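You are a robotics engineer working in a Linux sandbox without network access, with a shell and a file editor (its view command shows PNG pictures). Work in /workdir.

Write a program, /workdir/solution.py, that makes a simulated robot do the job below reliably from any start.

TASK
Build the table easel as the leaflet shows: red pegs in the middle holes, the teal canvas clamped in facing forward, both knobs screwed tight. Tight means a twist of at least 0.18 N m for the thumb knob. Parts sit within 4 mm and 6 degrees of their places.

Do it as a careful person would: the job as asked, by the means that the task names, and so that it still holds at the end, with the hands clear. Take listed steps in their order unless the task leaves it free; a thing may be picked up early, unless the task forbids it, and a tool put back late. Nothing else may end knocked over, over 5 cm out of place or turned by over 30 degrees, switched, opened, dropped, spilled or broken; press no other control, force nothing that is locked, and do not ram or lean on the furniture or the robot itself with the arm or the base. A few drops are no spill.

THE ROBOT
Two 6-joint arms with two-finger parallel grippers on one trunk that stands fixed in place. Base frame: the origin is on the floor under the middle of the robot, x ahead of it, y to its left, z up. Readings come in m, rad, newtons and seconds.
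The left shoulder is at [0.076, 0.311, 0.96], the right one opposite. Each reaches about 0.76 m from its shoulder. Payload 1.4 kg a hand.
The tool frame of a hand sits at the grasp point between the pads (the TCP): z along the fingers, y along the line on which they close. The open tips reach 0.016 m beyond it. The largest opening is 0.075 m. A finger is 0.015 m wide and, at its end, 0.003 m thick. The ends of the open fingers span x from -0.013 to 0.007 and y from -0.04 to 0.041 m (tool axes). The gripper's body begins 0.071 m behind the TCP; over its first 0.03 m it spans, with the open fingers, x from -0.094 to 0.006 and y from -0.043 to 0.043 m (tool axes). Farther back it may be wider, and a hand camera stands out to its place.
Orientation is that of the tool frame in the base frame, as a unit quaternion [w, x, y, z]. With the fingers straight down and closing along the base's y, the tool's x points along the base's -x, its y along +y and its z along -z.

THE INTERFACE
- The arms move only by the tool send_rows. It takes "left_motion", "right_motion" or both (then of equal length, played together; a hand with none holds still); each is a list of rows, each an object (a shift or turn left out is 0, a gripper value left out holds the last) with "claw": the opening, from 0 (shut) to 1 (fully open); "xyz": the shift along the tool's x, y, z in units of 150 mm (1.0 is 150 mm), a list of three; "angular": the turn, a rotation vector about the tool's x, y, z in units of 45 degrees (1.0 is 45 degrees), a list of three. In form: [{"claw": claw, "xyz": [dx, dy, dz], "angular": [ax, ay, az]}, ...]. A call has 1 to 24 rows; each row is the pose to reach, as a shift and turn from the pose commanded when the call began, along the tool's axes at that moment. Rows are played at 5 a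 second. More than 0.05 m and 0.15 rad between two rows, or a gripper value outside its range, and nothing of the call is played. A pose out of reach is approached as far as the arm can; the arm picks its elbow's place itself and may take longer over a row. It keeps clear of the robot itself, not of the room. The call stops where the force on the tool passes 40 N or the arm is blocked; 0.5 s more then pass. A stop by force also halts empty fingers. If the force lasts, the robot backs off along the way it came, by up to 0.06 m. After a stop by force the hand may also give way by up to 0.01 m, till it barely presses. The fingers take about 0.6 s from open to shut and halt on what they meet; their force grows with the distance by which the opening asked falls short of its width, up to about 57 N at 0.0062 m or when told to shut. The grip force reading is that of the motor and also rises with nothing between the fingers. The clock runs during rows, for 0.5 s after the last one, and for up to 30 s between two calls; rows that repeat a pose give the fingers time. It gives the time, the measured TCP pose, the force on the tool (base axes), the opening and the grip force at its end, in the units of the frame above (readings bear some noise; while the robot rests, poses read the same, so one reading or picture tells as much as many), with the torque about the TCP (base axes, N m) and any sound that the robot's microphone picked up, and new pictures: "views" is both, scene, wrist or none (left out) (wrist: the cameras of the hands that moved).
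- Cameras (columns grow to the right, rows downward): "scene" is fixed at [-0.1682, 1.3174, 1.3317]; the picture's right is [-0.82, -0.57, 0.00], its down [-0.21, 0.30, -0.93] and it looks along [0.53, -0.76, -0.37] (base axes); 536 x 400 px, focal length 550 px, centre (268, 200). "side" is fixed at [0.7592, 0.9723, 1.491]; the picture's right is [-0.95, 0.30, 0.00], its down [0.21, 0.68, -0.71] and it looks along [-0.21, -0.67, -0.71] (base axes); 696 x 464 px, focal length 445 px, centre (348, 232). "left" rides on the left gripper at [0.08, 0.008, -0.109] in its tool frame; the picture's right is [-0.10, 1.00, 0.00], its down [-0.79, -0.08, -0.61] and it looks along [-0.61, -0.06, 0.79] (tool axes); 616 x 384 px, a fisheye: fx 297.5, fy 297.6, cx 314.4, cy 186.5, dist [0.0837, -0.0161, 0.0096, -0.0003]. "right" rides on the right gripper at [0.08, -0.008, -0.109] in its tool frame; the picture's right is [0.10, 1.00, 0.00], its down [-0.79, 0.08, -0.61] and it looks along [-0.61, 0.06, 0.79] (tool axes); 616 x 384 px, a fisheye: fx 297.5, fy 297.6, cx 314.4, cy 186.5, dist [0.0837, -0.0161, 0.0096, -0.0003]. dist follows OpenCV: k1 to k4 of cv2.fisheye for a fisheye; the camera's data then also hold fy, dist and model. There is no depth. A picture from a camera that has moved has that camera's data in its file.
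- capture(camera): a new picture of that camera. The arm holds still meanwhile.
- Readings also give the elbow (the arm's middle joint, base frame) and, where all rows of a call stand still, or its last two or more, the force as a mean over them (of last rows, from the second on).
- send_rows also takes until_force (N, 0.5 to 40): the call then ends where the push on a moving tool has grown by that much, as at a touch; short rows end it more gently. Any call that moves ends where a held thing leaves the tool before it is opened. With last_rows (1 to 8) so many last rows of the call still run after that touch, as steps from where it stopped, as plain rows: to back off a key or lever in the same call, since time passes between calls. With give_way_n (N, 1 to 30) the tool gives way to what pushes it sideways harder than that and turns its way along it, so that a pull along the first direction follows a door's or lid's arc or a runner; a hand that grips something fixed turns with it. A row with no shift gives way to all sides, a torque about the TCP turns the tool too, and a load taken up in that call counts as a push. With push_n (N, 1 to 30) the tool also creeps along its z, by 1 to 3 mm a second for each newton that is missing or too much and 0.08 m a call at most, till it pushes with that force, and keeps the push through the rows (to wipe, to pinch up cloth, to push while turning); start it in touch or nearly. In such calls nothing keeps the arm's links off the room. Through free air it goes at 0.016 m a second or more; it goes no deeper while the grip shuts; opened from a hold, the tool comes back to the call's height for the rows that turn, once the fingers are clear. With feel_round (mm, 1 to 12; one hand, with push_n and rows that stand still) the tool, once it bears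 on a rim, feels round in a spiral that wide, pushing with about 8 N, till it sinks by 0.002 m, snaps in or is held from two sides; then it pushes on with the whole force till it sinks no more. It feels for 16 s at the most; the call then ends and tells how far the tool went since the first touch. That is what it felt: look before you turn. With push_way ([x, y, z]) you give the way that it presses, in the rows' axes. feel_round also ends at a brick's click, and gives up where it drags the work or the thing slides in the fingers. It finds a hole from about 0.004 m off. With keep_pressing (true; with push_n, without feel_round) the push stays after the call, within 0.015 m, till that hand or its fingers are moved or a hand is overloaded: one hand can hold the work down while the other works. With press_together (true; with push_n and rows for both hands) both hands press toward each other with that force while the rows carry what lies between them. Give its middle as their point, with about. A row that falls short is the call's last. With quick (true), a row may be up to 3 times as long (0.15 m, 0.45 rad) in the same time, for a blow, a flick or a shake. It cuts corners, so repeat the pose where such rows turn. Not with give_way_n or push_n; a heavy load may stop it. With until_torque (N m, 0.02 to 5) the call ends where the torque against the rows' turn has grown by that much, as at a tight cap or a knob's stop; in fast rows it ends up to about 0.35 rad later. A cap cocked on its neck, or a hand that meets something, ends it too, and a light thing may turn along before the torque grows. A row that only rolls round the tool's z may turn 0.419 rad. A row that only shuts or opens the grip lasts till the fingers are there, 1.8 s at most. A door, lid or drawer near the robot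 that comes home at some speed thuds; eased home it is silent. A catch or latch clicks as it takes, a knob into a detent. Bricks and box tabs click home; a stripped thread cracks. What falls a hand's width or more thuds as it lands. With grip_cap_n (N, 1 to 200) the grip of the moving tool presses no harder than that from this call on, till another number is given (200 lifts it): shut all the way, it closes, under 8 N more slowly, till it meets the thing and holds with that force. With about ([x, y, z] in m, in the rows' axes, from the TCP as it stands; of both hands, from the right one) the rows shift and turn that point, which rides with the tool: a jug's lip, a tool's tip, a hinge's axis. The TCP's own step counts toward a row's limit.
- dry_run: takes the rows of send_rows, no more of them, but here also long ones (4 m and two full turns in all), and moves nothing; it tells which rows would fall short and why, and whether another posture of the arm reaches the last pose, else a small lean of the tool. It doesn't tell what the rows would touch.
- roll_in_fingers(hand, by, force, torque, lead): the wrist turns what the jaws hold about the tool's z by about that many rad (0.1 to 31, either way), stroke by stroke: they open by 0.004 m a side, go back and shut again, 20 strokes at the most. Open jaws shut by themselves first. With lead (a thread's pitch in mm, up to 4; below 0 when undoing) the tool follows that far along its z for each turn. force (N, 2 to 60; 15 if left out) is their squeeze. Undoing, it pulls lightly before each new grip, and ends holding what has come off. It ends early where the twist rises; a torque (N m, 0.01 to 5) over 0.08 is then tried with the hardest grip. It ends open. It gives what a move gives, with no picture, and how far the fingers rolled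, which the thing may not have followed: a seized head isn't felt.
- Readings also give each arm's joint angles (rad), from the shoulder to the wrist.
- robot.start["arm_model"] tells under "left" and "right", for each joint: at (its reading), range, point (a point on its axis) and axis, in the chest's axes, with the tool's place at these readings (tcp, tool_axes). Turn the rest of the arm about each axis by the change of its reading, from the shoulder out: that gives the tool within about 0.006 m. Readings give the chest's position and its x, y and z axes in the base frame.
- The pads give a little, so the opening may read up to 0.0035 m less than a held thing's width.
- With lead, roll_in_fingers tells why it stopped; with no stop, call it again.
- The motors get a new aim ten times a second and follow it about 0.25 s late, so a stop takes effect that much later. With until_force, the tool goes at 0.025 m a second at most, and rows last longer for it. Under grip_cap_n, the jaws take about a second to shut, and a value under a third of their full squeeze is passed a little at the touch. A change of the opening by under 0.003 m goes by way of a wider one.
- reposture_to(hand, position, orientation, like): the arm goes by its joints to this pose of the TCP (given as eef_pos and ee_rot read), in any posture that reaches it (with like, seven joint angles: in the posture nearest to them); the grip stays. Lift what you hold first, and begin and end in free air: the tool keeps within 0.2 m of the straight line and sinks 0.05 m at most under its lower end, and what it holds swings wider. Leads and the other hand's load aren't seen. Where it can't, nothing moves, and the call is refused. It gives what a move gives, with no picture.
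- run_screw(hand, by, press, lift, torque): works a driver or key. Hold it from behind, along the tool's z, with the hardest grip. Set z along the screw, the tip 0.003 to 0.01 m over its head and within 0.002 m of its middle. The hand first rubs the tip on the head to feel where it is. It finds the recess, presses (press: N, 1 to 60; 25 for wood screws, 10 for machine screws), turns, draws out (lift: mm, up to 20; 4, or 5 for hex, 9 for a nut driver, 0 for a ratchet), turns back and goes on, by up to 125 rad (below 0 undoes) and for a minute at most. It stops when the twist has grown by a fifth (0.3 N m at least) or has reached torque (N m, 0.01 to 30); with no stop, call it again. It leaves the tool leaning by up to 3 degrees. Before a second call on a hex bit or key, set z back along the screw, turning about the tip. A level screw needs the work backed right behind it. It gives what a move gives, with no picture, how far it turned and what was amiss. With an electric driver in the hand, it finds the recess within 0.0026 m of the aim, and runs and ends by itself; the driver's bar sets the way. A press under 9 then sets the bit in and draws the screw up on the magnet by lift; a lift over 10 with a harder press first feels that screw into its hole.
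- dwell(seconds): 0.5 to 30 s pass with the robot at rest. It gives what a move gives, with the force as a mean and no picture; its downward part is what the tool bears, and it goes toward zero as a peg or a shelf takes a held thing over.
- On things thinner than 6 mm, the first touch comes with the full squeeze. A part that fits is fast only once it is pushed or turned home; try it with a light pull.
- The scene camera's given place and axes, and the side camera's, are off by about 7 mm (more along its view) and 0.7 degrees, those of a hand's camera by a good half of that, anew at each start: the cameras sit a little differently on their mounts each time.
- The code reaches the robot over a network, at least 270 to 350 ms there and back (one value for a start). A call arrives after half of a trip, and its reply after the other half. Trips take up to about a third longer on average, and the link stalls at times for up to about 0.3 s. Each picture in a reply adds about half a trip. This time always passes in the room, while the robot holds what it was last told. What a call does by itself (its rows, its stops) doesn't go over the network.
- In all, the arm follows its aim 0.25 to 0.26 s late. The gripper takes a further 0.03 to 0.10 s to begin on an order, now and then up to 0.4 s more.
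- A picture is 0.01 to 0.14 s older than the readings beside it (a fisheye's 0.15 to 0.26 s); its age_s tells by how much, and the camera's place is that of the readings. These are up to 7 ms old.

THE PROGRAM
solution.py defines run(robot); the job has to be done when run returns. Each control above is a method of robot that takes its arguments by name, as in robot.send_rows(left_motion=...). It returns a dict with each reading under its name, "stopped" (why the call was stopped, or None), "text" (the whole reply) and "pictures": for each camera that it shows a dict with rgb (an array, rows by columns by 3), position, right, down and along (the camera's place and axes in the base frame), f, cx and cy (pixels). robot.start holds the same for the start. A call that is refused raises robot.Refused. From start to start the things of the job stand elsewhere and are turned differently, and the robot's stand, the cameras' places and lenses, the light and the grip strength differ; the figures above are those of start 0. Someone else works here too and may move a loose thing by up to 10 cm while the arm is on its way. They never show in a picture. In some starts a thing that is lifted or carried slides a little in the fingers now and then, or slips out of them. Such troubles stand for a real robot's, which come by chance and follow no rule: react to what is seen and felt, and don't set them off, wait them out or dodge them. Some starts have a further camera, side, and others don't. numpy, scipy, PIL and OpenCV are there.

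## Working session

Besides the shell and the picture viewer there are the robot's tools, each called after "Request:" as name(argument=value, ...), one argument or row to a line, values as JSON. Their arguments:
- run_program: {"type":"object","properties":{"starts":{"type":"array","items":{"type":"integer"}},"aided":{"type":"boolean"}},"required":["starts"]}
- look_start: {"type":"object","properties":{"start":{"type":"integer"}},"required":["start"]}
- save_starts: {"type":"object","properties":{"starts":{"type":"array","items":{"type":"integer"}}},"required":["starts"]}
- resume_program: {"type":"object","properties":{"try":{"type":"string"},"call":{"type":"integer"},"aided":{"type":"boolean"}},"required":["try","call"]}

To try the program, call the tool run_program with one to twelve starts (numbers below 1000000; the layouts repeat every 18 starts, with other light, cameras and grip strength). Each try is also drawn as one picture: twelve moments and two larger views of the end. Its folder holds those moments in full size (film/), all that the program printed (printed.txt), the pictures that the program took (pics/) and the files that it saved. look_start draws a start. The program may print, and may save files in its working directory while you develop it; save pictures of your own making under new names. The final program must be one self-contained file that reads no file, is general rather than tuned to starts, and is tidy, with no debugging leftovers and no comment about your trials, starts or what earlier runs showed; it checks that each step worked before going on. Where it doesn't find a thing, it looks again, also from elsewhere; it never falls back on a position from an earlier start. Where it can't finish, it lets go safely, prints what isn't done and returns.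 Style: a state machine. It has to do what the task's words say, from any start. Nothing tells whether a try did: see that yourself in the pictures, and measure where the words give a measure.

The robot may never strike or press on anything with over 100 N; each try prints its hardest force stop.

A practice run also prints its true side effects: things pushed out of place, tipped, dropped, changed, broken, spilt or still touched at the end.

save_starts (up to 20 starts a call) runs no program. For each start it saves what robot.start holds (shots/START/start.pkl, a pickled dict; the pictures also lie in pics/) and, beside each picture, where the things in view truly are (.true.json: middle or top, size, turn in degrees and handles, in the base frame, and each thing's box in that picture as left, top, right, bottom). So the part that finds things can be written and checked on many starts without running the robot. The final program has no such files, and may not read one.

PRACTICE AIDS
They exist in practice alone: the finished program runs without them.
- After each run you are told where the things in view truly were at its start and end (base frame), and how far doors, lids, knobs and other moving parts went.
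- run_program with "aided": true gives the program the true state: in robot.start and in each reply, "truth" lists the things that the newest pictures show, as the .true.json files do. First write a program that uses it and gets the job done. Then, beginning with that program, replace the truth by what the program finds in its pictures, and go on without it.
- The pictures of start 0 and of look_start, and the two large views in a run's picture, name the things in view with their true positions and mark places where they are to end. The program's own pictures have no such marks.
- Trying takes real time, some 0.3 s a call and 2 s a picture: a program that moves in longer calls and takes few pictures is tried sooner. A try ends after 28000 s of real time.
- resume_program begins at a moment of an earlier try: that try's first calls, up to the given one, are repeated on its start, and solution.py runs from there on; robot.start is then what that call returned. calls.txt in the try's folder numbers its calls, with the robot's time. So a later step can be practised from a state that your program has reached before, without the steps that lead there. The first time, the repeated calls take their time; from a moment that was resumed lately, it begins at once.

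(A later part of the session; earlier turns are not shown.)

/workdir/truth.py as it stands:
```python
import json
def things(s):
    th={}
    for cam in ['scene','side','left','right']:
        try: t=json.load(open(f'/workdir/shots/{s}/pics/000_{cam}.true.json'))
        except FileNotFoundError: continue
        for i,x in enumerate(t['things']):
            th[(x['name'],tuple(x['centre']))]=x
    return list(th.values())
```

```bash
cd /workdir; ls; cat exp/dev.py exp/logger.py
```

```text
b.sh
build.py
bundle.py
cad.py
cadp.py
dev.py
dry.py
ed.py
exp
f.sh
kin0.py
lg.py
mk2.py
mk_layouts.py
mock.py
moved.py
old
pics
q1.py
rel.py
runs
shots
solution.py
src
start0
sv.py
t.py
t1.py
t10.py
t11.py
t12.py
t13.py
t14.py
t15.py
t16.py
t17.py
t18.py
t19.py
t2.py
t3.py
t4.py
t5.py
t6.py
t7.py
t8.py
t9.py
tmp
truth.py
view.py
import pickle, time as _time, os, traceback
KIND={'easel foot':'foot','easel upright':'upright','stop peg':'peg','palette cup':'cup','easel ledge':'ledge','teal canvas':'canvas','canvas clamp':'clamp','head rail':'rail','thumb knob':'knob','peg block':'peg block','canvas block':'canvas block','easel leaflet':'leaflet'}
def true_pose(x):
    c=x['centre'];y=rad(x['yaw']);k=KIND[x['name']]
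    if k=='upright': return flat(c[0],c[1],0.747,y)@turn(EX,-np.pi/2)@shift(0,0,-0.1335)@turn(EZ,np.pi)
    if k=='peg': return flat(*c,y)@turn(EX,rad(x['tilt']))@shift(0,0,0.002)
    return flat(c[0],c[1],x['foot_top_z'][0],y)
def down(h,p,tilt,roll=0.0,yaw=0.0):
    d=np.array(p)-arm_base(h); a=np.arctan2(d[1],d[0])+rad(yaw)
    return pose(rotation(EZ*a)@rotation(-EY*rad(tilt))@TOOL_DOWN@rotation(EZ*rad(roll)),p)
def run(robot):
    R=Logged(robot)
    np.set_printoptions(precision=1,suppress=True,linewidth=200,formatter={'float':lambda x:'%6.1f'%x})
    try: main(R)
    except Exception as e: print(traceback.format_exc()); say("FAILED",repr(e))
    finally: R.dump()
#STATE
import io
class _P(pickle.Pickler):
    def persistent_id(self,o):
        if isinstance(o,Shape): return next((('shape',k) for k,v in SHAPES.items() if v is o),None)
        if isinstance(o,View): return ('none',0)
        if type(o).__name__=='Logged': return ('robot',0)
        if isinstance(o,type) and o.__name__ in globals() and globals()[o.__name__] is o: return ('class',o.__name__)
class _U(pickle.Unpickler):
    robot=None
    def persistent_load(self,p): return {'shape':lambda:SHAPES[p[1]],'robot':lambda:self.robot,'class':lambda:globals()[p[1]],'none':lambda:None}[p[0]]()
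def freeze(o): f=io.BytesIO(); _P(f).dump(o); return f.getvalue()
def thaw(b,R=None): u=_U(io.BytesIO(b)); u.robot=R; return u.load()
def save_state(R,D,name):
    open('ck_%s.pkl'%name,'wb').write(freeze((R.calls,D))); print('CK',name,'call',R.calls)
def load_state(R,path):
    R.calls,D=thaw(open('/workdir/runs/'+path+'.pkl','rb').read(),R); return D
def show(F): return ' '.join('%s %.2f/%d'%(b.kind[:3],f.quality,f.lines) for b,f in F.items() if f.lines>4)
def delta(A,B_):
    E=inv(A)@B_; return np.r_[E[:3,3]*1e3,np.degrees(rotvec(E))]
def tr(r,name): return [(x['centre'],x['yaw'],x['tilt']) for x in r.get('truth',[]) if KIND[x['name']]==name]
_out=None
def print(*a,**k):
    global _out
    import builtins
    if not os.getcwd().startswith("/workdir/runs") and "start" not in os.getcwd(): return builtins.print(*a,**k)
    _out=_out or open("log.txt","w"); builtins.print(*a,file=_out,flush=True)
def say(*a):
    import builtins; builtins.print(*a); print(*a)
def _seen(self,arm,view,fits):
    self.last_arm=arm
    print('  look',arm.hand[0],self.robot.calls,show(fits)); self.robot.note('state',(self.robot.calls,freeze(self.belief)))
Hands.seen=_seen
import pickle, time as _time
class Logged:
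    def __init__(self, robot):
        self._r=robot; self.calls=0; self.start=robot.start; self.Refused=robot.Refused; self.f=open('log.pkl','wb'); self.put(('start',{},self._slim(robot.start))); self.texts=[]
    def put(self,x): pickle.dump(x,self.f); self.f.flush()
    def _slim(self, r):
        if not isinstance(r,dict): return r
        d=dict(r)
        d['pictures']={k:{**{a:b for a,b in v.items() if a!='rgb'},'png':cv2.imencode('.png',np.ascontiguousarray(v['rgb'][:,:,::-1]))[1].tobytes()} for k,v in (r.get('pictures') or {}).items()}
        return d
    def __getattr__(self, name):
        f=getattr(self._r,name)
        def g(**kw):
            self.calls+=1
            try: r=f(**kw)
            except self.Refused as e:
                self.put((name,kw,'REFUSED '+str(e))); print('REFUSED',name,e); raise
            self.put((name,kw,self._slim(r))); self.last=r; self.texts=self.texts[-3:]+[r.get('text')]
            return r
        return g
    def note(self, what, data): self.put(('note',{'what':what},data))
    def dump(self): self.f.close()
```

```bash
cd /workdir; for d in runs/022_*; do echo "== $d"; cut -c1-150 $d/printed.txt | grep -v "^Trouble" | head -30; done
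```

```text
== runs/022_start118
T56 upright Trouble: not found: cup
T56 upright ValueError: attempt to get argmax of an empty sequence
T56 upright ValueError: attempt to get argmax of an empty sequence
T56 upright ValueError: attempt to get argmax of an empty sequence
T56 upright ValueError: attempt to get argmax of an empty sequence
T56 upright ValueError: attempt to get argmax of an empty sequence
T56 upright ValueError: attempt to get argmax of an empty sequence
T56 upright ValueError: attempt to get argmax of an empty sequence
T56 upright ValueError: attempt to get argmax of an empty sequence
T56 upright ValueError: attempt to get argmax of an empty sequence
end: t 194 done 0 of 12 cpu 77 rss 408
== runs/022_start119
T461 rail Trouble: the rail is not where it was
T478 rail Trouble: the rail is not where it was
T557 canvas Trouble: the fingers stop 13 mm from their place on the foot
end: t 2670 done 12 of 12 cpu 474 rss 317
== runs/022_start120
T133 peg Trouble: the peg cannot go into its place as it is held
T133 peg Trouble: the peg cannot go into its place as it is held
T151 peg Trouble: the peg cannot go into its place as it is held
T151 peg Trouble: the peg cannot go into its place as it is held
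T387 canvas Trouble: the fingers stop 7 mm from their place on the canvas
T611 clamp Trouble: the fingers stop 89 mm from their place on the clamp
T617 canvas Unsuited: no hand can get at the canvas to push it home
T622 canvas Unsuited: no hand can get at the canvas to push it home
T629 canvas Unsuited: no hand can get at the canvas to push it home
T637 canvas Unsuited: no hand can get at the canvas to push it home
T658 rail Trouble: the fingers stop 349 mm from their place on the rail
T670 rail Trouble: the fingers stop 327 mm from their place on the rail
T678 rail Trouble: the fingers stop 566 mm from their place on the rail
T690 rail Trouble: the fingers stop 594 mm from their place on the rail
T701 rail Trouble: the fingers stop 588 mm from their place on the rail
end: t 1628 done 7 of 12 cpu 315 rss 339
== runs/022_start121
T259 peg Trouble: the peg cannot go into its place as it is held
T259 peg Trouble: the peg cannot go into its place as it is held
T360 ledge Trouble: no hand can bring the ledge to its place
end: t 1830 done 5 of 12 cpu 625 rss 299
== runs/022_start122
T175 upright Stopped: stopped in row 2 (left hand): the force on the tool passed its limit at 40 N (the readings are from after the stop)
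T176 upright Trouble: the upright cannot go into its place as it is held
T182 upright Stopped: stopped in row 8 (left hand): the force on the tool passed its limit at 40 N (the readings are from after the stop)
T436 peg Trouble: the peg does not go into its place
T437 peg Trouble: the peg cannot go into its place as it is held
T567 ledge Trouble: the ledge is not where it was
T595 ledge Trouble: the ledge should hold the jaws 58 mm apart, but they shut to 47 mm
T634 ledge Trouble: the ledge is nowhere to be seen
T782 ledge Trouble: the ledge is not where it was
T863 ledge Trouble: the ledge is nowhere to be seen
end: t 2734 done 4 of 12 cpu 675 rss 359
== runs/022_start123
T26 upright Trouble: no hand can bring the upright to its place
T214 peg Trouble: the fingers stop 23 mm from their place on the peg
T218 peg Trouble: the peg has been moved
T1200 canvas Trouble: the fingers stop 27 mm from their place on the foot
T1369 clamp Trouble: the clamp meets nothing at its place
end: t 3283 done 11 of 12 cpu 474 rss 317
== runs/022_start124
T179 peg Trouble: the peg cannot go into its place as it is held
T179 peg Trouble: the peg cannot go into its place as it is held
T197 peg Trouble: the peg cannot go into its place as it is held
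T197 peg Trouble: the peg cannot go into its place as it is held
T212 peg Trouble: the fingers stop 15 mm from their place on the foot
T255 peg Stopped: stopped in row 7 (right hand): the force on the tool passed its limit at 40 N (the readings are from after the stop)
T1011 cup Trouble: the cup does not go into its place
T1069 canvas Unsuited: no hand can get at the canvas to push it home
T1073 canvas Unsuited: no hand can get at the canvas to push it home
T1077 canvas Unsuited: no hand can get at the canvas to push it home
T1166 ledge Trouble: the ledge meets nothing at its place
T1167 ledge Trouble: the ledge cannot go into its place as it is held
T1168 ledge Trouble: there is no spot on the table for the ledge
T1169 ledge Trouble: there is no spot on the table for the ledge
T1170 ledge Trouble: there is no spot on the table for the ledge
end: t 2945 done 9 of 12 cpu 436 rss 326
== runs/022_start125
T145 peg Trouble: the peg has been moved
T240 ledge Trouble: no hand can bring the ledge to its place
T934 cup Trouble: the cup does not go into its place
T1036 cup Trouble: the cup does not go into its place
T1159 cup Trouble: the cup is nowhere to be seen
T1163 canvas Unsuited: no hand can get at the canvas to push it home
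T1167 canvas Unsuited: no hand can get at the canvas to push it home
T1171 canvas Unsuited: no hand can get at the canvas to push it home
T1175 canvas Unsuited: no hand can get at the canvas to push it home
T1204 cup Trouble: no hand can bring the cup to its place
end: t 3127 done 11 of 12 cpu 540 rss 345
== runs/022_start126
T261 peg Trouble: the peg cannot go into its place as it is held
T261 peg Trouble: the peg cannot go into its place as it is held
T300 ledge Trouble: no hand can bring the ledge to its place
T570 knob Trouble: the knob has been moved
end: t 2439 done 9 of 12 cpu 618 rss 336
== runs/022_start127
T418 clamp Trouble: the clamp does not sit in the fingers as it should
end: t 2538 done 12 of 12 cpu 308 rss 331
== runs/022_start128
T28 upright Trouble: the upright has been moved
T456 ledge Trouble: the fingers stop 14 mm from their place on the foot
T465 ledge Trouble: the fingers stop 11 mm from their place on the foot
T474 ledge Trouble: the fingers stop 10 mm from their place on the foot
T483 ledge Trouble: the fingers stop 10 mm from their place on the foot
T493 ledge Trouble: the fingers stop 11 mm from their place on the foot
T502 ledge Trouble: the fingers stop 11 mm from their place on the foot
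T511 ledge Trouble: the fingers stop 12 mm from their place on the foot
T520 ledge Trouble: the fingers stop 12 mm from their place on the foot
T529 ledge Trouble: the fingers stop 11 mm from their place on the foot
T538 ledge Trouble: the fingers stop 10 mm from their place on the foot
end: t 1626 done 4 of 12 cpu 470 rss 331
== runs/022_start129
T364 ledge Trouble: the ledge is nowhere to be seen
T377 ledge Trouble: the ledge should hold the jaws 58 mm apart, but they shut to 48 mm
T417 ledge Trouble: the ledge is nowhere to be seen
T426 ledge Trouble: the ledge is not where it was
T454 ledge Trouble: the ledge should hold the jaws 58 mm apart, but they shut to 0 mm
T496 ledge Trouble: the ledge is nowhere to be seen
T506 ledge Trouble: the ledge is not where it was
T540 ledge Trouble: the ledge is nowhere to be seen
end: t 1632 done 4 of 12 cpu 456 rss 322
```

```bash
cd /workdir; cat tmp/g1.py; cat dev.py | head -80
```

```text
# replay: gaps of the hand after each send, by the belief of the last look
exec(open('dev.py').read())
LIM=float(os.environ.get("LIM",0.016))
def replay(run,lo,hi):
    n=0;B=None
    for name,kw,r in load(run):
        if name=='note':
            if kw['what']=='state' and r[0]<=hi and r[0]>lo-60: B=thaw(r[1])
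            continue
        if name=='start': continue
        n+=1
        if lo<=n<=hi and name=='send_rows' and isinstance(r,dict) and B:
            h='left' if 'left_motion' in kw else 'right'; a=B.arms[h]; a.q=inverse(h,tool_reading(r,h))[0]; a.opening=r[h+'_opening']; T=a.tool()
            out=[]
            for nm,sh in (('jaws',jaws(round(a.opening*1e3))),('palm',PALM),('cam',CAMERA)):
                for o in B.bodies:
                    g=shape_gap(sh,T[None],o.shape,o.pose,0.05)[0]
                    if g<LIM and o.parent is not a: out.append('%s-%s %.1f'%(nm,o.kind,g*1e3))
                g=lowest(sh,T[None])[0]
                if g<LIM: out.append('%s-table %.1f'%(nm,g*1e3))
            balls=link_balls(*a.links(a.q)[1:])
            for o in B.bodies:
                g=o.shape.gap(apply(inv(o.pose),balls),0.1).min()-LINK_RADIUS
                if g<LIM: out.append('link-%s %.1f'%(o.kind,g*1e3))
            print(n,h,len(kw[h+'_motion']),'op %.0f'%(a.opening*1e3),T[:3,3]*1e3,'q',np.round(a.q,2).tolist(),'F',np.array(r[h+'_contact_force']),out,r['stopped'] and r['stopped'][:130])
np.set_printoptions(precision=1,suppress=True,linewidth=200)
if __name__=='__main__':
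  for a in sys.argv[1:]:
    s,lo,hi=a.split(':'); print('--',a); replay(glob.glob('runs/02?_start'+s)[-1],int(lo),int(hi))
# offline helpers that work with the real modules
import sys; sys.path.insert(0,'/workdir/src')
from lg import *
import glob,os
import re
for _f in sorted(glob.glob('/workdir/src/*.py')): exec(compile(re.sub(r'^from [a-z]_\w+ import \*','',open(_f).read(),flags=re.M),_f,'exec'))
from truth import things
import time
import time as _time
KIND={'easel foot':'foot','easel upright':'upright','stop peg':'peg','palette cup':'cup','easel ledge':'ledge','teal canvas':'canvas','canvas clamp':'clamp','head rail':'rail','thumb knob':'knob','peg block':'peg block','canvas block':'canvas block','easel leaflet':'leaflet'}
def true_pose(x):
    c=x['centre'];y=rad(x['yaw']);k=KIND[x['name']]
    if k=='upright': return flat(c[0],c[1],0.747,y)@turn(EX,-np.pi/2)@shift(0,0,-0.1335)
    if k=='peg': return flat(*c,y)@turn(EX,PEGSIGN*rad(x['tilt']))@shift(0,0,0.002)
    return flat(c[0],c[1],x['foot_top_z'][0],y)
PEGSIGN=-1
def pic(p): return {**p,'rgb':img(p)[:,:,::-1]} if 'png' in p else p
def overlay(B,view,s=2,bodies=None,box=None,gamma=0.75,fingers=False,none=False):
    im=cv2.resize((255*(view.image[:,:,::-1]/255).clip(0,1)**gamma).astype(np.uint8),None,fx=s,fy=s,interpolation=cv2.INTER_CUBIC)
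    C=B.camera(view); eye=C[:3,3]
    items=[(b.shape,b.pose,B.scenery(view,b)) for b in (bodies or B.bodies)]
    if none: items=[]
    if fingers: items+=[(sh,T,[]) for sh,T in B.arms[view.hand].gripper()]
    for sh,T,oth in items:
        k,P,_,_=sh.edges_seen_from(apply(inv(T),eye)); P=P[~sh.hides(apply(inv(T),eye),sh.points[k],-0.0003)]; P=apply(T,P); P=P[~hidden(eye,P,oth,0)]
        Pc=apply(inv(C),P); Pc=Pc[Pc[:,2]>0.01]
        for u in (view.project(Pc)+.5)*s-.5:
            if 0<=u[0]<im.shape[1]-1 and 0<=u[1]<im.shape[0]-1: cv2.circle(im,(int(round(u[0])),int(round(u[1]))),1 if s>2.5 else 0,(255,255,0),-1)
    if box: im=im[int(box[1]*s):int(box[3]*s),int(box[0]*s):int(box[2]*s)]
    return im
def start_belief(r):
    B=Belief({h:inv(meas(r,h))@camera_pose(r['pictures'][h]) for h in HANDS})
    for h in HANDS: B.arms[h].q=inverse(h,meas(r,h))[0]
    return B
def view_of(B,h,p):
    a=B.arms[h]; v=View(B.arms,h,pic(p)); a.table_colour=v.table_colour; return v
exec(open('/workdir/exp/dev.py').read())
import functools
@functools.lru_cache(3)
def looks(run):
    """(call index, hand, picture, belief after the look)"""
    out=[]; last=None
    for name,kw,r in load(run):
        if name=='capture': last=(kw['camera'],r['pictures'][kw['camera']])
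        if name=='note' and kw['what']=='state' and last: out.append((r[0],*last,r[1])); last=None
    return out
def scene_at(item):
    n,h,p,st=item; B=thaw(st); return B,view_of(B,h,p)
def film(run,calls,s=1.25,cols=2,out='tmp/a.png',box=None,raw=False):
    ims=[]
    for it in looks(run):
        if it[0] in calls:
            B,v=scene_at(it); bx=box[it[0]] if isinstance(box,dict) else box
            im=np.ascontiguousarray(overlay(B,v,s,box=bx,none=raw))
            cv2.putText(im,'%d %s'%(it[0],it[1]),(5,20),0,0.6,(0,255,255),2); ims.append(im)
    sheet(ims,cols,out)
def closeups(runs,kind,point,size=0.03,n=6,px=300,out='tmp/a.png',cols=6,cond=None,lines=True,gamma=0.75):
    """the nearest unhidden views of a point of a part, as virtual pinhole crops"""
    C_=[]
    for run in runs:
        for it in looks(run):
            B=thaw(it[3]); a=B.arms[it[1]]; v=a.lens; C=a.tool()@a.camera_in_tool()
            for b in B.all(kind):
                P=apply(b.pose,point); c=apply(inv(C),P)
                if c[2]<0.02 or not v.inside(v.project(c),25) or hidden(C[:3,3],P[None],[(o.shape,o.pose) for o in B.bodies if o is not b],0.003)[0]: continue
                d=unit(apply(inv(b.pose),C[:3,3])-point)
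                if cond and not cond(b,d): continue
                C_.append((norm(c),d,run,it,B.bodies.index(b)))
    C_.sort(key=lambda x:x[0]); ch=[]
    for c in C_:
        if all(norm(c[1]-o[1])>0.2 for o in ch): ch.append(c)
    ims=[]
    for dist,d,run,it,k in ch[:n]:
        B,v=scene_at(it); b=B.bodies[k]; C=B.camera(v); eye=C[:3,3]; P=apply(b.pose,point)
        F=frame(eye,P-eye,-b.pose[:3,2] if abs(d[2])<0.9 else b.pose[:3,1]); u=(np.arange(px)-px/2+.5)/px*size
        G=np.dstack([*np.meshgrid(u,u),np.full((px,px),dist)])
        im=sample(np.array(pic(it[2])['rgb'],np.float32),v.project(apply(inv(C)@F,G)),cv2.INTER_LANCZOS4); im=np.ascontiguousarray((255*(im[:,:,::-1]/255).clip(0,1)**gamma).astype(np.uint8))
        if lines:
            kk,Q,_,_=b.shape.edges_seen_from(apply(inv(b.pose),eye)); Q=Q[~b.shape.hides(apply(inv(b.pose),eye),b.shape.points[kk],-0.0003)]; Q=apply(inv(F)@b.pose,Q)
            for x,y in Q[:,:2]/Q[:,2:]*dist/size*px+px/2: cv2.circle(im,(int(x),int(y)),1,(255,255,0),-1)
```

```bash
cd /workdir; export OMP_NUM_THREADS=1 OPENBLAS_NUM_THREADS=1; grep -n "FETCH cup" runs/022_start124/log.txt runs/022_start125/log.txt runs/022_start123/log.txt runs/022_start119/log.txt runs/022_start127/log.txt; awk '/== FETCH cup/{f=1} f' runs/022_start125/log.txt | cut -c1-170 | head -120
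```

```text
runs/022_start124/log.txt:811:== FETCH cup 10 call 897 t 2227 cpu 304
runs/022_start124/log.txt:1011:== FETCH cup 11 call 1081 t 2683 cpu 375
runs/022_start124/log.txt:1030:== FETCH cup 11 call 1098 t 2726 cpu 381
runs/022_start125/log.txt:788:== FETCH cup 10 call 815 t 2002 cpu 319
runs/022_start125/log.txt:1003:== FETCH cup 10 call 1050 t 2591 cpu 406
runs/022_start125/log.txt:1174:== FETCH cup 11 call 1179 t 2949 cpu 500
runs/022_start125/log.txt:1198:== FETCH cup 11 call 1204 t 3012 cpu 511
runs/022_start125/log.txt:1205:== FETCH cup 11 call 1204 t 3012 cpu 514
runs/022_start123/log.txt:886:== FETCH cup 10 call 1004 t 2361 cpu 289
runs/022_start123/log.txt:1084:== FETCH cup 10 call 1207 t 2883 cpu 405
runs/022_start119/log.txt:878:== FETCH cup 10 call 879 t 2343 cpu 408
runs/022_start119/log.txt:930:== FETCH cup 10 call 922 t 2447 cpu 422
runs/022_start119/log.txt:958:== FETCH cup 10 call 951 t 2545 cpu 453
runs/022_start127/log.txt:886:== FETCH cup 10 call 947 t 2225 cpu 252
runs/022_start127/log.txt:931:== FETCH cup 11 call 981 t 2293 cpu 262
runs/022_start127/log.txt:954:== FETCH cup 11 call 1005 t 2354 cpu 274
runs/022_start127/log.txt:969:== FETCH cup 11 call 1025 t 2410 cpu 283
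== FETCH cup 10 call 815 t 2002 cpu 319
  fetch cup 0.69 False
  take cup 1.01 right 9 skew 0 
  look r 818 can 0.90/54 peg 0.93/79 cup 0.79/27
  look r 820 can 0.94/57 peg 0.96/68 cup 0.75/24
  grip miss [   0.5   -0.6    1.7    0.4   -0.1   -0.1]
  opening 36.4
  look r 825 can 0.90/55 peg 0.98/80 cup 0.75/15
  in hand change [  -0.1    0.2    0.4    0.2    0.2   -0.0]
== FIT cup 10 call 825 t 2026 cpu 323
  look r 828 foo 0.89/23 lea 0.77/23 led 0.90/77 upr 0.92/19 upr 0.98/8 can 0.98/8 can 0.57/63 cla 0.89/54 rai 0.97/41 cup 0.63/15 kno 0.95/16
  look l 830 foo 0.84/97 led 0.87/74 upr 0.89/34 upr 0.62/69 cla 0.60/26 rai 0.90/22 cup 0.87/6 kno 0.97/17
  look r 832 foo 0.91/19 lea 0.71/23 led 0.95/91 upr 0.91/17 upr 0.96/9 can 1.00/10 can 0.31/23 cla 0.86/46 rai 0.96/41 cup 0.44/15 peg 0.80/7 peg 1.00/6 kno 0.95/17
  look l 833 foo 0.84/98 led 0.86/76 upr 0.85/41 upr 0.60/71 cla 0.59/23 rai 0.90/22 cup 0.97/5 kno 0.95/18
lined [  -0.6    3.2    6.3   -0.5   -6.2    0.9] bias [  -3.7    2.4   -6.3   11.1   -2.7   -8.4]
  look r 835 foo 0.94/35 lea 0.59/23 led 0.85/89 upr 0.93/20 upr 0.98/8 can 0.44/29 cla 0.95/45 rai 0.96/44 cup 0.46/15 kno 0.94/16
  look l 836 foo 0.85/98 led 0.86/73 upr 0.86/41 upr 0.73/65 cla 0.56/17 rai 0.89/22 cup 0.80/6 kno 0.95/18
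lined [  -4.6    4.6   10.6   -0.1    1.1    0.5] bias [  -7.4    8.4   -6.9    3.2   -1.7   -9.0]
  look r 838 foo 0.92/33 lea 0.68/21 led 0.89/95 upr 0.87/18 upr 0.98/8 can 0.40/27 cla 0.92/44 rai 0.96/46 cup 0.40/15 kno 0.94/17
  look l 839 foo 0.85/97 led 0.86/77 upr 0.83/42 upr 0.69/62 cla 0.54/16 rai 0.89/22 cup 0.94/6 kno 0.95/18
lined [  -0.8    5.2   11.4   -0.0   -0.3    0.5] bias [ -10.0   10.9   -5.5    0.6   -1.5   -8.8]
 in [   1.2    4.5   24.7   -0.2   -1.6    0.5]
 adv 20.7 [  -1.2    3.9   24.9   -0.2   -0.3    0.4]
 adv 20.9 [  -0.4    3.7   24.8   -0.3   -0.7    0.4]
 ring 1.5 [   4.5    5.5   14.4    0.2   -1.6    0.8]
 ring 2.5 [   4.7    5.5   14.5    0.6   -1.6    1.2]
 ring 3.5 [   5.5    5.6   14.8    0.6   -1.7    1.1]
 ring 4.5 [   5.0    5.6   15.2    0.7   -1.6    1.2]
 ring 2.0 [   5.7    5.9   15.0    0.7   -1.7    0.8]
 ring 3.0 [   6.1    5.7   14.7    0.8   -1.7    1.0]
  look l 851 foo 0.96/83 led 0.87/34 upr 0.89/25 upr 0.69/46 cla 0.50/50 rai 0.90/28 cup 0.82/12 kno 0.74/9
  look r 853 foo 0.88/31 lea 0.84/31 led 0.91/60 upr 0.88/19 upr 0.98/7 can 0.40/23 cla 0.87/37 rai 0.97/36 cup 0.67/15 peg 0.88/5
  look l 854 foo 0.97/84 led 0.80/31 upr 0.88/23 upr 0.69/46 cla 0.63/44 rai 0.94/28 cup 0.81/10 kno 0.78/8
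lined [   3.0    7.9   -0.2    0.6   -0.0    1.5] bias [ -11.0    8.1   -6.7    5.4   -6.8   -8.8]
  look r 856 foo 0.71/47 lea 0.85/30 led 0.91/61 upr 0.88/18 upr 0.98/8 can 0.42/24 cla 0.86/37 rai 0.96/36 cup 0.66/15 peg 0.83/5
  look l 857 foo 0.97/83 led 0.81/31 upr 0.85/27 upr 0.70/45 cla 0.63/45 rai 0.94/28 cup 0.88/10 kno 0.77/8
lined [   2.8    7.4   -0.1    0.5    0.0    1.2] bias [ -12.5    5.2   -7.2    8.9  -10.5   -8.5]
  look r 859 foo 0.70/47 lea 0.83/32 led 0.93/60 upr 0.88/19 upr 0.98/8 can 0.42/22 cla 0.88/37 rai 0.94/38 cup 0.67/15 peg 0.89/4
  look l 860 foo 0.98/83 led 0.81/31 upr 0.88/23 upr 0.69/46 cla 0.64/46 rai 0.95/28 cup 0.90/10 kno 0.76/7
lined [   1.0    6.8    0.0    0.2    0.5    1.1] bias [ -14.2    2.5   -7.4   10.1  -13.0   -8.8]
 in [   2.3    6.7   13.0    0.7   -0.8    1.1]
 adv 9.0 [   3.4    6.6   12.4    0.6   -1.0    1.1]
 adv 8.4 [   3.7    6.4   11.6    0.7   -1.1    1.3]
 ring 1.5 [   3.4    5.3   12.6    0.7   -1.1    0.8]
 ring 2.5 [   3.0    4.9   12.7    0.7   -0.8    1.0]
 ring 3.5 [   1.9    4.3   12.8    0.7   -0.9    1.0]
 ring 4.5 [   1.9    3.8   12.7    0.5   -0.6    0.8]
 ring 2.0 [   2.1    3.7   11.7    0.4   -0.4    0.8]
 adv 7.7 [   3.1    5.7   10.6    0.4   -0.3    0.6]
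 adv 6.6 [   4.0    5.2    9.7    0.3   -0.5    0.3]
 ring 3.0 [   0.7    3.6   10.2    0.4   -0.1    0.8]
 adv 6.2 [   2.2    4.9    7.8    0.0   -0.3    0.8]
  look r 873 foo 0.81/36 lea 0.85/30 led 0.96/64 upr 0.89/16 upr 0.78/8 can 1.00/4 can 0.38/23 cla 0.91/34 rai 0.96/32 cup 0.70/15 peg 0.77/6
  look l 874 foo 0.96/85 led 0.85/34 upr 0.87/26 upr 0.70/48 cla 0.59/48 rai 0.90/28 cup 0.76/10 kno 0.75/7
seen [   4.0    6.4   14.3    1.7   -1.5    0.8] [([0.313, 0.161, 0.857], 78.0, 12), ([0.686, 0.005, 0.754], 58.0, 0)]
  look r 877 foo 0.89/30 lea 0.86/35 led 0.93/60 upr 0.89/19 upr 0.79/6 can 0.95/5 can 0.31/20 cla 0.88/38 rai 0.97/37 cup 0.84/15 peg 0.38/4
  look l 878 foo 0.97/86 led 0.80/36 upr 0.87/26 upr 0.70/48 cla 0.63/48 rai 0.93/28 cup 0.84/10 kno 0.72/7
lined [  -0.8    3.0    0.4   -0.0    0.8    0.9] bias [ -14.3    1.2   -8.1    9.6  -15.9   -9.2]
  look r 880 foo 0.87/32 lea 0.86/34 led 0.94/61 upr 0.89/18 upr 0.80/6 can 1.00/6 can 0.42/21 cla 0.90/37 rai 0.95/36 cup 0.81/15 peg 0.38/4
  look l 881 foo 0.97/84 led 0.82/35 upr 0.89/27 upr 0.68/48 cla 0.61/48 rai 0.94/27 cup 0.95/10 kno 0.75/7
lined [   0.1    3.3    0.5    0.0    0.6    0.6] bias [ -15.1   -0.9   -8.4    9.5  -17.6   -9.3]
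  look r 883 foo 0.85/32 lea 0.86/35 led 0.94/62 upr 0.87/18 upr 0.80/6 can 1.00/6 can 0.42/21 cla 0.88/37 rai 0.96/37 cup 0.77/15 peg 0.32/4
  look l 884 foo 0.97/85 led 0.83/36 upr 0.90/27 upr 0.70/48 cla 0.62/48 rai 0.95/28 cup 0.84/10 kno 0.75/7
lined [  -0.3    3.1    0.7   -0.2    0.7    0.6] bias [ -15.9   -2.7   -8.6    9.0  -18.8   -9.7]
 in [   1.2    2.8   12.5   -0.1   -0.6    0.7]
 adv 8.5 [   1.3    2.7   12.2   -0.1   -0.6    0.7]
 adv 8.2 [   1.7    2.6   12.2   -0.2   -0.6    0.6]
 ring 1.5 [   1.4    1.5   13.0   -0.1   -0.6    0.4]
 ring 2.5 [   1.2    0.9   12.7   -0.2   -0.4    0.3]
 ring 3.5 [   0.4    0.9   12.4   -0.0   -0.3    0.5]
 ring 4.5 [  -0.1    0.3   12.1   -0.2   -0.5    0.4]
 ring 2.0 [  -0.1    0.6   12.1   -0.2   -0.1    0.2]
 ring 3.0 [   0.3    0.4   12.0   -0.2   -0.3    0.4]
  look l 896 foo 0.74/120 lea 0.73/39 led 0.81/86 upr 0.73/56 upr 0.78/64 cla 0.71/27 cup 0.84/11
  look r 898 foo 0.88/26 lea 0.91/14 led 0.92/77 upr 0.81/18 upr 0.69/5 can 0.27/24 cla 0.89/39 rai 0.95/40 cup 0.82/15 kno 0.80/4
  look l 899 foo 0.78/113 lea 0.73/39 led 0.81/85 upr 0.76/56 upr 0.79/64 cla 0.75/28 cup 0.88/10
lined [  -1.1    2.8    3.2   -0.4    1.0    0.6] bias [ -16.1   -2.6   -9.4    7.8  -20.3   -9.9]
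  look r 901 foo 0.79/34 lea 0.94/14 led 0.91/69 upr 0.88/18 upr 0.74/6 can 0.25/21 cla 0.90/39 rai 0.95/40 cup 0.76/15 kno 0.81/4
  look l 902 foo 0.79/112 lea 0.74/39 led 0.81/85 upr 0.72/56 upr 0.77/64 cla 0.74/28 cup 0.88/10
lined [   0.9    3.2    2.9   -0.3    0.4    0.5] bias [ -17.3   -3.8  -10.2    8.7  -20.3  -10.2]
  look r 904 foo 0.85/32 lea 0.94/15 led 0.92/64 upr 0.92/19 upr 0.75/6 can 1.00/4 can 0.24/21 cla 0.90/38 rai 0.95/40 cup 0.77/15 kno 0.72/4
  look l 905 foo 0.79/112 lea 0.74/39 led 0.79/82 upr 0.74/56 upr 0.80/64 cla 0.74/28 cup 0.84/10
lined [   0.5    3.8    2.4   -0.0    0.2    0.6] bias [ -18.6   -4.6  -11.7   10.2  -21.4  -10.1]
 in [   0.8    2.8   13.1   -0.2   -0.4    0.7]
 adv 9.1 [   1.0    2.7   12.6   -0.1   -0.4    0.6]
 adv 8.6 [   1.1    2.2   12.9   -0.1   -0.5    0.5]
 ring 1.5 [   0.9    0.2   12.7   -0.4   -0.5    0.4]
 ring 2.5 [   0.6    0.0   13.2   -0.3   -0.4    0.2]
 ring 3.5 [   0.5   -0.2   13.2   -0.3   -0.4    0.2]
 ring 4.5 [   0.6    0.4   14.3   -0.0   -0.4    0.2]
 ring 2.0 [   0.5   -0.3   13.4   -0.4   -0.3    0.4]
 ring 3.0 [   0.9   -0.1   12.9   -0.3   -0.5    0.1]
  look r 917 foo 0.82/31 lea 0.94/14 led 0.91/72 upr 0.85/12 upr 0.68/5 can 0.25/23 cla 0.89/38 rai 0.96/41 cup 0.77/15 kno 0.79/4
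  look l 918 foo 0.80/111 lea 0.74/39 led 0.81/75 upr 0.71/60 upr 0.76/66 cla 0.73/27 cup 0.82/10
lined [   0.9    4.0    0.1   -1.8    5.9    1.7] bias [ -18.6   -5.7  -11.7    9.4  -22.3  -11.0]
  look r 920 foo 0.76/26 lea 0.93/8 led 0.91/73 upr 0.92/16 upr 0.80/7 can 0.27/53 cla 0.84/44 rai 0.94/43 cup 0.59/15 kno 0.16/7
  look l 921 foo 0.79/110 lea 0.74/39 led 0.73/87 upr 0.88/44 upr 0.80/67 cla 0.71/27 cup 0.85/10
lined [   2.9    6.9    4.8    0.3    0.1    1.7] bias [ -19.8   -7.4  -11.2   11.4  -26.6  -12.5]
  look r 923 foo 0.72/26 lea 0.96/8 led 0.92/66 upr 0.93/18 upr 0.82/7 can 0.27/56 cla 0.78/44 rai 0.93/42 cup 0.52/15 kno 0.25/8
  look l 924 foo 0.77/111 lea 0.73/39 led 0.76/86 upr 0.87/43 upr 0.83/66 cla 0.69/27 cup 0.89/10
lined [   3.5    6.7    4.9    0.3   -0.2    1.4] bias [ -21.1   -9.1  -10.2   13.7  -30.2  -13.6]
 in [   3.1    5.9   16.7    0.2   -1.0    1.3]
 adv 12.7 [   2.2    5.1   16.0    0.1   -0.5    1.4]
 adv 12.0 [   1.8    4.8   16.0    0.2   -0.7    1.3]
 ring 1.5 [   3.2    4.2   16.4    0.3   -1.4    1.1]
 ring 2.5 [   3.0    3.2   16.3    0.0   -1.0    1.1]
 ring 3.5 [   1.2    2.9   16.0    0.0   -0.4    0.8]
 ring 4.5 [   0.5    2.6   15.2    0.0   -0.9    0.8]
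 ring 2.0 [   0.6    3.4   15.1    0.3   -0.8    0.7]
 ring 3.0 [   2.1    2.8   15.0    0.1   -1.0    0.8]
Trouble while trying to put the held part into its place: the cup does not go into its place
   at enter:2570 < install:2613 < fit:3474
== RECOVER cup 10 call 934 t 2290 cpu 356
== FIT cup 10 call 936 t 2297 cpu 358
  look r 938 foo 0.60/23 lea 0.81/21 led 0.91/103 upr 0.90/13 upr 0.94/5 can 0.98/32 can 0.37/80 cla 0.97/40 rai 0.92/16 cup 0.44/15
  look l 940 foo 0.81/74 lea 0.83/30 led 0.84/70 upr 0.86/39 upr 0.76/49 cla 0.82/16 cup 0.57/9
  look r 942 foo 0.72/47 lea 0.54/24 led 0.82/85 upr 0.89/18 upr 0.96/8 can 0.86/33 can 0.08/52 cla 0.88/37 rai 0.89/18 cup 0.58/15
  look l 943 foo 0.83/72 lea 0.83/30 led 0.84/99 upr 0.87/40 upr 0.82/49 cla 0.80/16 cup 0.60/9
lined [  -0.4   -0.9    5.6   -0.8   -0.4    0.1] bias [  -1.6    1.1   -4.2    1.4    3.9   -4.5]
 in [   0.8   -0.4   17.7   -0.4   -1.1   -0.1]
```

```bash
cd /workdir; export OMP_NUM_THREADS=1 OPENBLAS_NUM_THREADS=1; LIM=0.006 PYTHONPATH=$PYTHONPATH:/workdir python3 tmp/g1.py 125:826:842 124:905:925 2>&1 | cut -c1-260; cat tmp/dryA.out tmp/dryB.out
```

```text
-- 125:826:842
826 right 24 op 36 [270.1 134.5 989. ] q [1.15, 0.3, 1.6, 0.44, -0.12, -0.16] F [-1.3 -2.  -0.4] [] None
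827 right 6 op 36 [301.8 148.7 894.7] q [1.1, 0.5, 1.7, 0.15, -0.09, -0.09] F [-1.2 -0.1 -0.2] ['jaws-clamp -1.8', 'jaws-canvas 1.7'] None
829 left 18 op 75 [326.8 219.  909.7] q [0.28, 0.62, 2.02, 1.16, -1.36, -0.63] F [-0.7 -0.5  0.6] [] None
831 right 9 op 36 [300.8 152.9 885.4] q [1.09, 0.51, 1.72, 0.1, -0.09, -0.09] F [-1.9 -1.8  0.8] ['jaws-clamp -0.8', 'jaws-canvas 0.1'] None
834 right 11 op 36 [300.2 154.  890.5] q [1.09, 0.57, 1.54, 0.33, -0.08, -0.1] F [-3.3 -1.4  3.1] ['jaws-clamp -1.0', 'jaws-canvas -0.1', 'jaws-rail 4.5'] None
837 right 7 op 36 [301.7 157.2 890.6] q [1.09, 0.56, 1.56, 0.29, -0.08, -0.1] F [-5.6 -2.7  3.2] ['jaws-clamp -0.6', 'jaws-canvas -0.0', 'jaws-rail 4.3'] None
840 right 11 op 36 [302.5 159.1 889.5] q [1.09, 0.56, 1.58, 0.25, -0.08, -0.1] F [-5.1 -1.3  7.6] ['jaws-clamp -0.1', 'jaws-canvas 0.1', 'jaws-rail 5.2'] None
841 right 10 op 36 [301.7 157.5 890. ] q [1.09, 0.56, 1.56, 0.29, -0.08, -0.1] F [-3.9  0.3  3.4] ['jaws-clamp -0.3', 'jaws-canvas 0.2', 'jaws-rail 4.5'] None
842 right 7 op 36 [301.8 158.  889.6] q [1.09, 0.56, 1.57, 0.28, -0.09, -0.1] F [-5.  -0.9  3.7] ['jaws-clamp 0.1', 'jaws-canvas 0.4', 'jaws-rail 4.6'] None
-- 124:905:925
905 left 6 op 37 [ 376.4 -144.3  803.9] q [-0.96, 0.77, 1.63, -0.09, -0.05, -0.09] F [-0.3  0.8 -0.6] [] None
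907 left 24 op 37 [357.5 292.1 915.8] q [-0.23, -0.06, 2.18, 0.67, 0.59, 1.06] F [ 2.7 -1.8  0.4] [] None
908 left 4 op 37 [355.  330.5 895.3] q [-0.12, -0.07, 2.29, 0.53, 0.63, 1.11] F [-0.6 -0.5  0.8] ['jaws-clamp 2.8'] None
910 right 24 op 75 [425.3  85.8 863.9] q [0.69, 0.59, 1.97, -0.5, 0.51, 0.45] F [-0.2  0.2  1.2] [] None
911 right 5 op 75 [327.2 157.  840.7] q [0.9, 0.68, 2.03, -0.71, 0.57, 0.5] F [-0.2  0.2  1.6] [] None
913 left 10 op 37 [358.6 330.4 886.5] q [-0.12, -0.04, 2.3, 0.49, 0.63, 1.11] F [-0.4  0.1 -1. ] ['jaws-clamp -0.5'] None
916 left 7 op 37 [359.5 330.1 885.8] q [-0.11, -0.04, 2.31, 0.48, 0.63, 1.11] F [ 0.  -0.6  0.4] ['jaws-clamp -0.4', 'jaws-canvas 5.7'] None
919 left 7 op 37 [359.2 329.9 885.6] q [-0.11, -0.03, 2.3, 0.48, 0.63, 1.11] F [ 0.3 -1.  -0.2] ['jaws-clamp -0.2', 'jaws-canvas 5.8'] None
922 left 11 op 37 [361.6 329.7 882.5] q [-0.12, -0.03, 2.32, 0.45, 0.64, 1.11] F [-3.  -2.3  4.5] ['jaws-clamp -0.6', 'jaws-canvas 4.0'] None
923 left 7 op 37 [361.6 328.7 882.1] q [-0.12, -0.03, 2.32, 0.45, 0.63, 1.11] F [-1.1 -1.2  3.3] ['jaws-clamp -0.3', 'jaws-canvas 4.2'] None
924 left 7 op 37 [361.2 328.6 881.5] q [-0.12, -0.03, 2.32, 0.45, 0.63, 1.11] F [-2.4 -2.9  3.1] ['jaws-clamp -0.3', 'jaws-canvas 4.5'] None
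925 left 12 op 37 [361.9 327.  880.7] q [-0.12, -0.03, 2.32, 0.44, 0.63, 1.11] F [-1.7 -0.8  1.6] ['jaws-clamp 0.8', 'jaws-canvas 4.4'] None
0 cpu 193 robot 1274 push 4 slide 2 clear 0 take 18 troubles 0 The easel is built.
1 cpu 137 robot 1136 push 0 slide 4 clear 0 take 17 troubles 0 The easel is built.
9 cpu 205 robot 1374 push 2 slide 6 clear 0 take 18 troubles 1 The easel is built.
10 cpu 103 robot 983 push 0 slide 3 clear 0 take 13 troubles 0 The easel is built.
```

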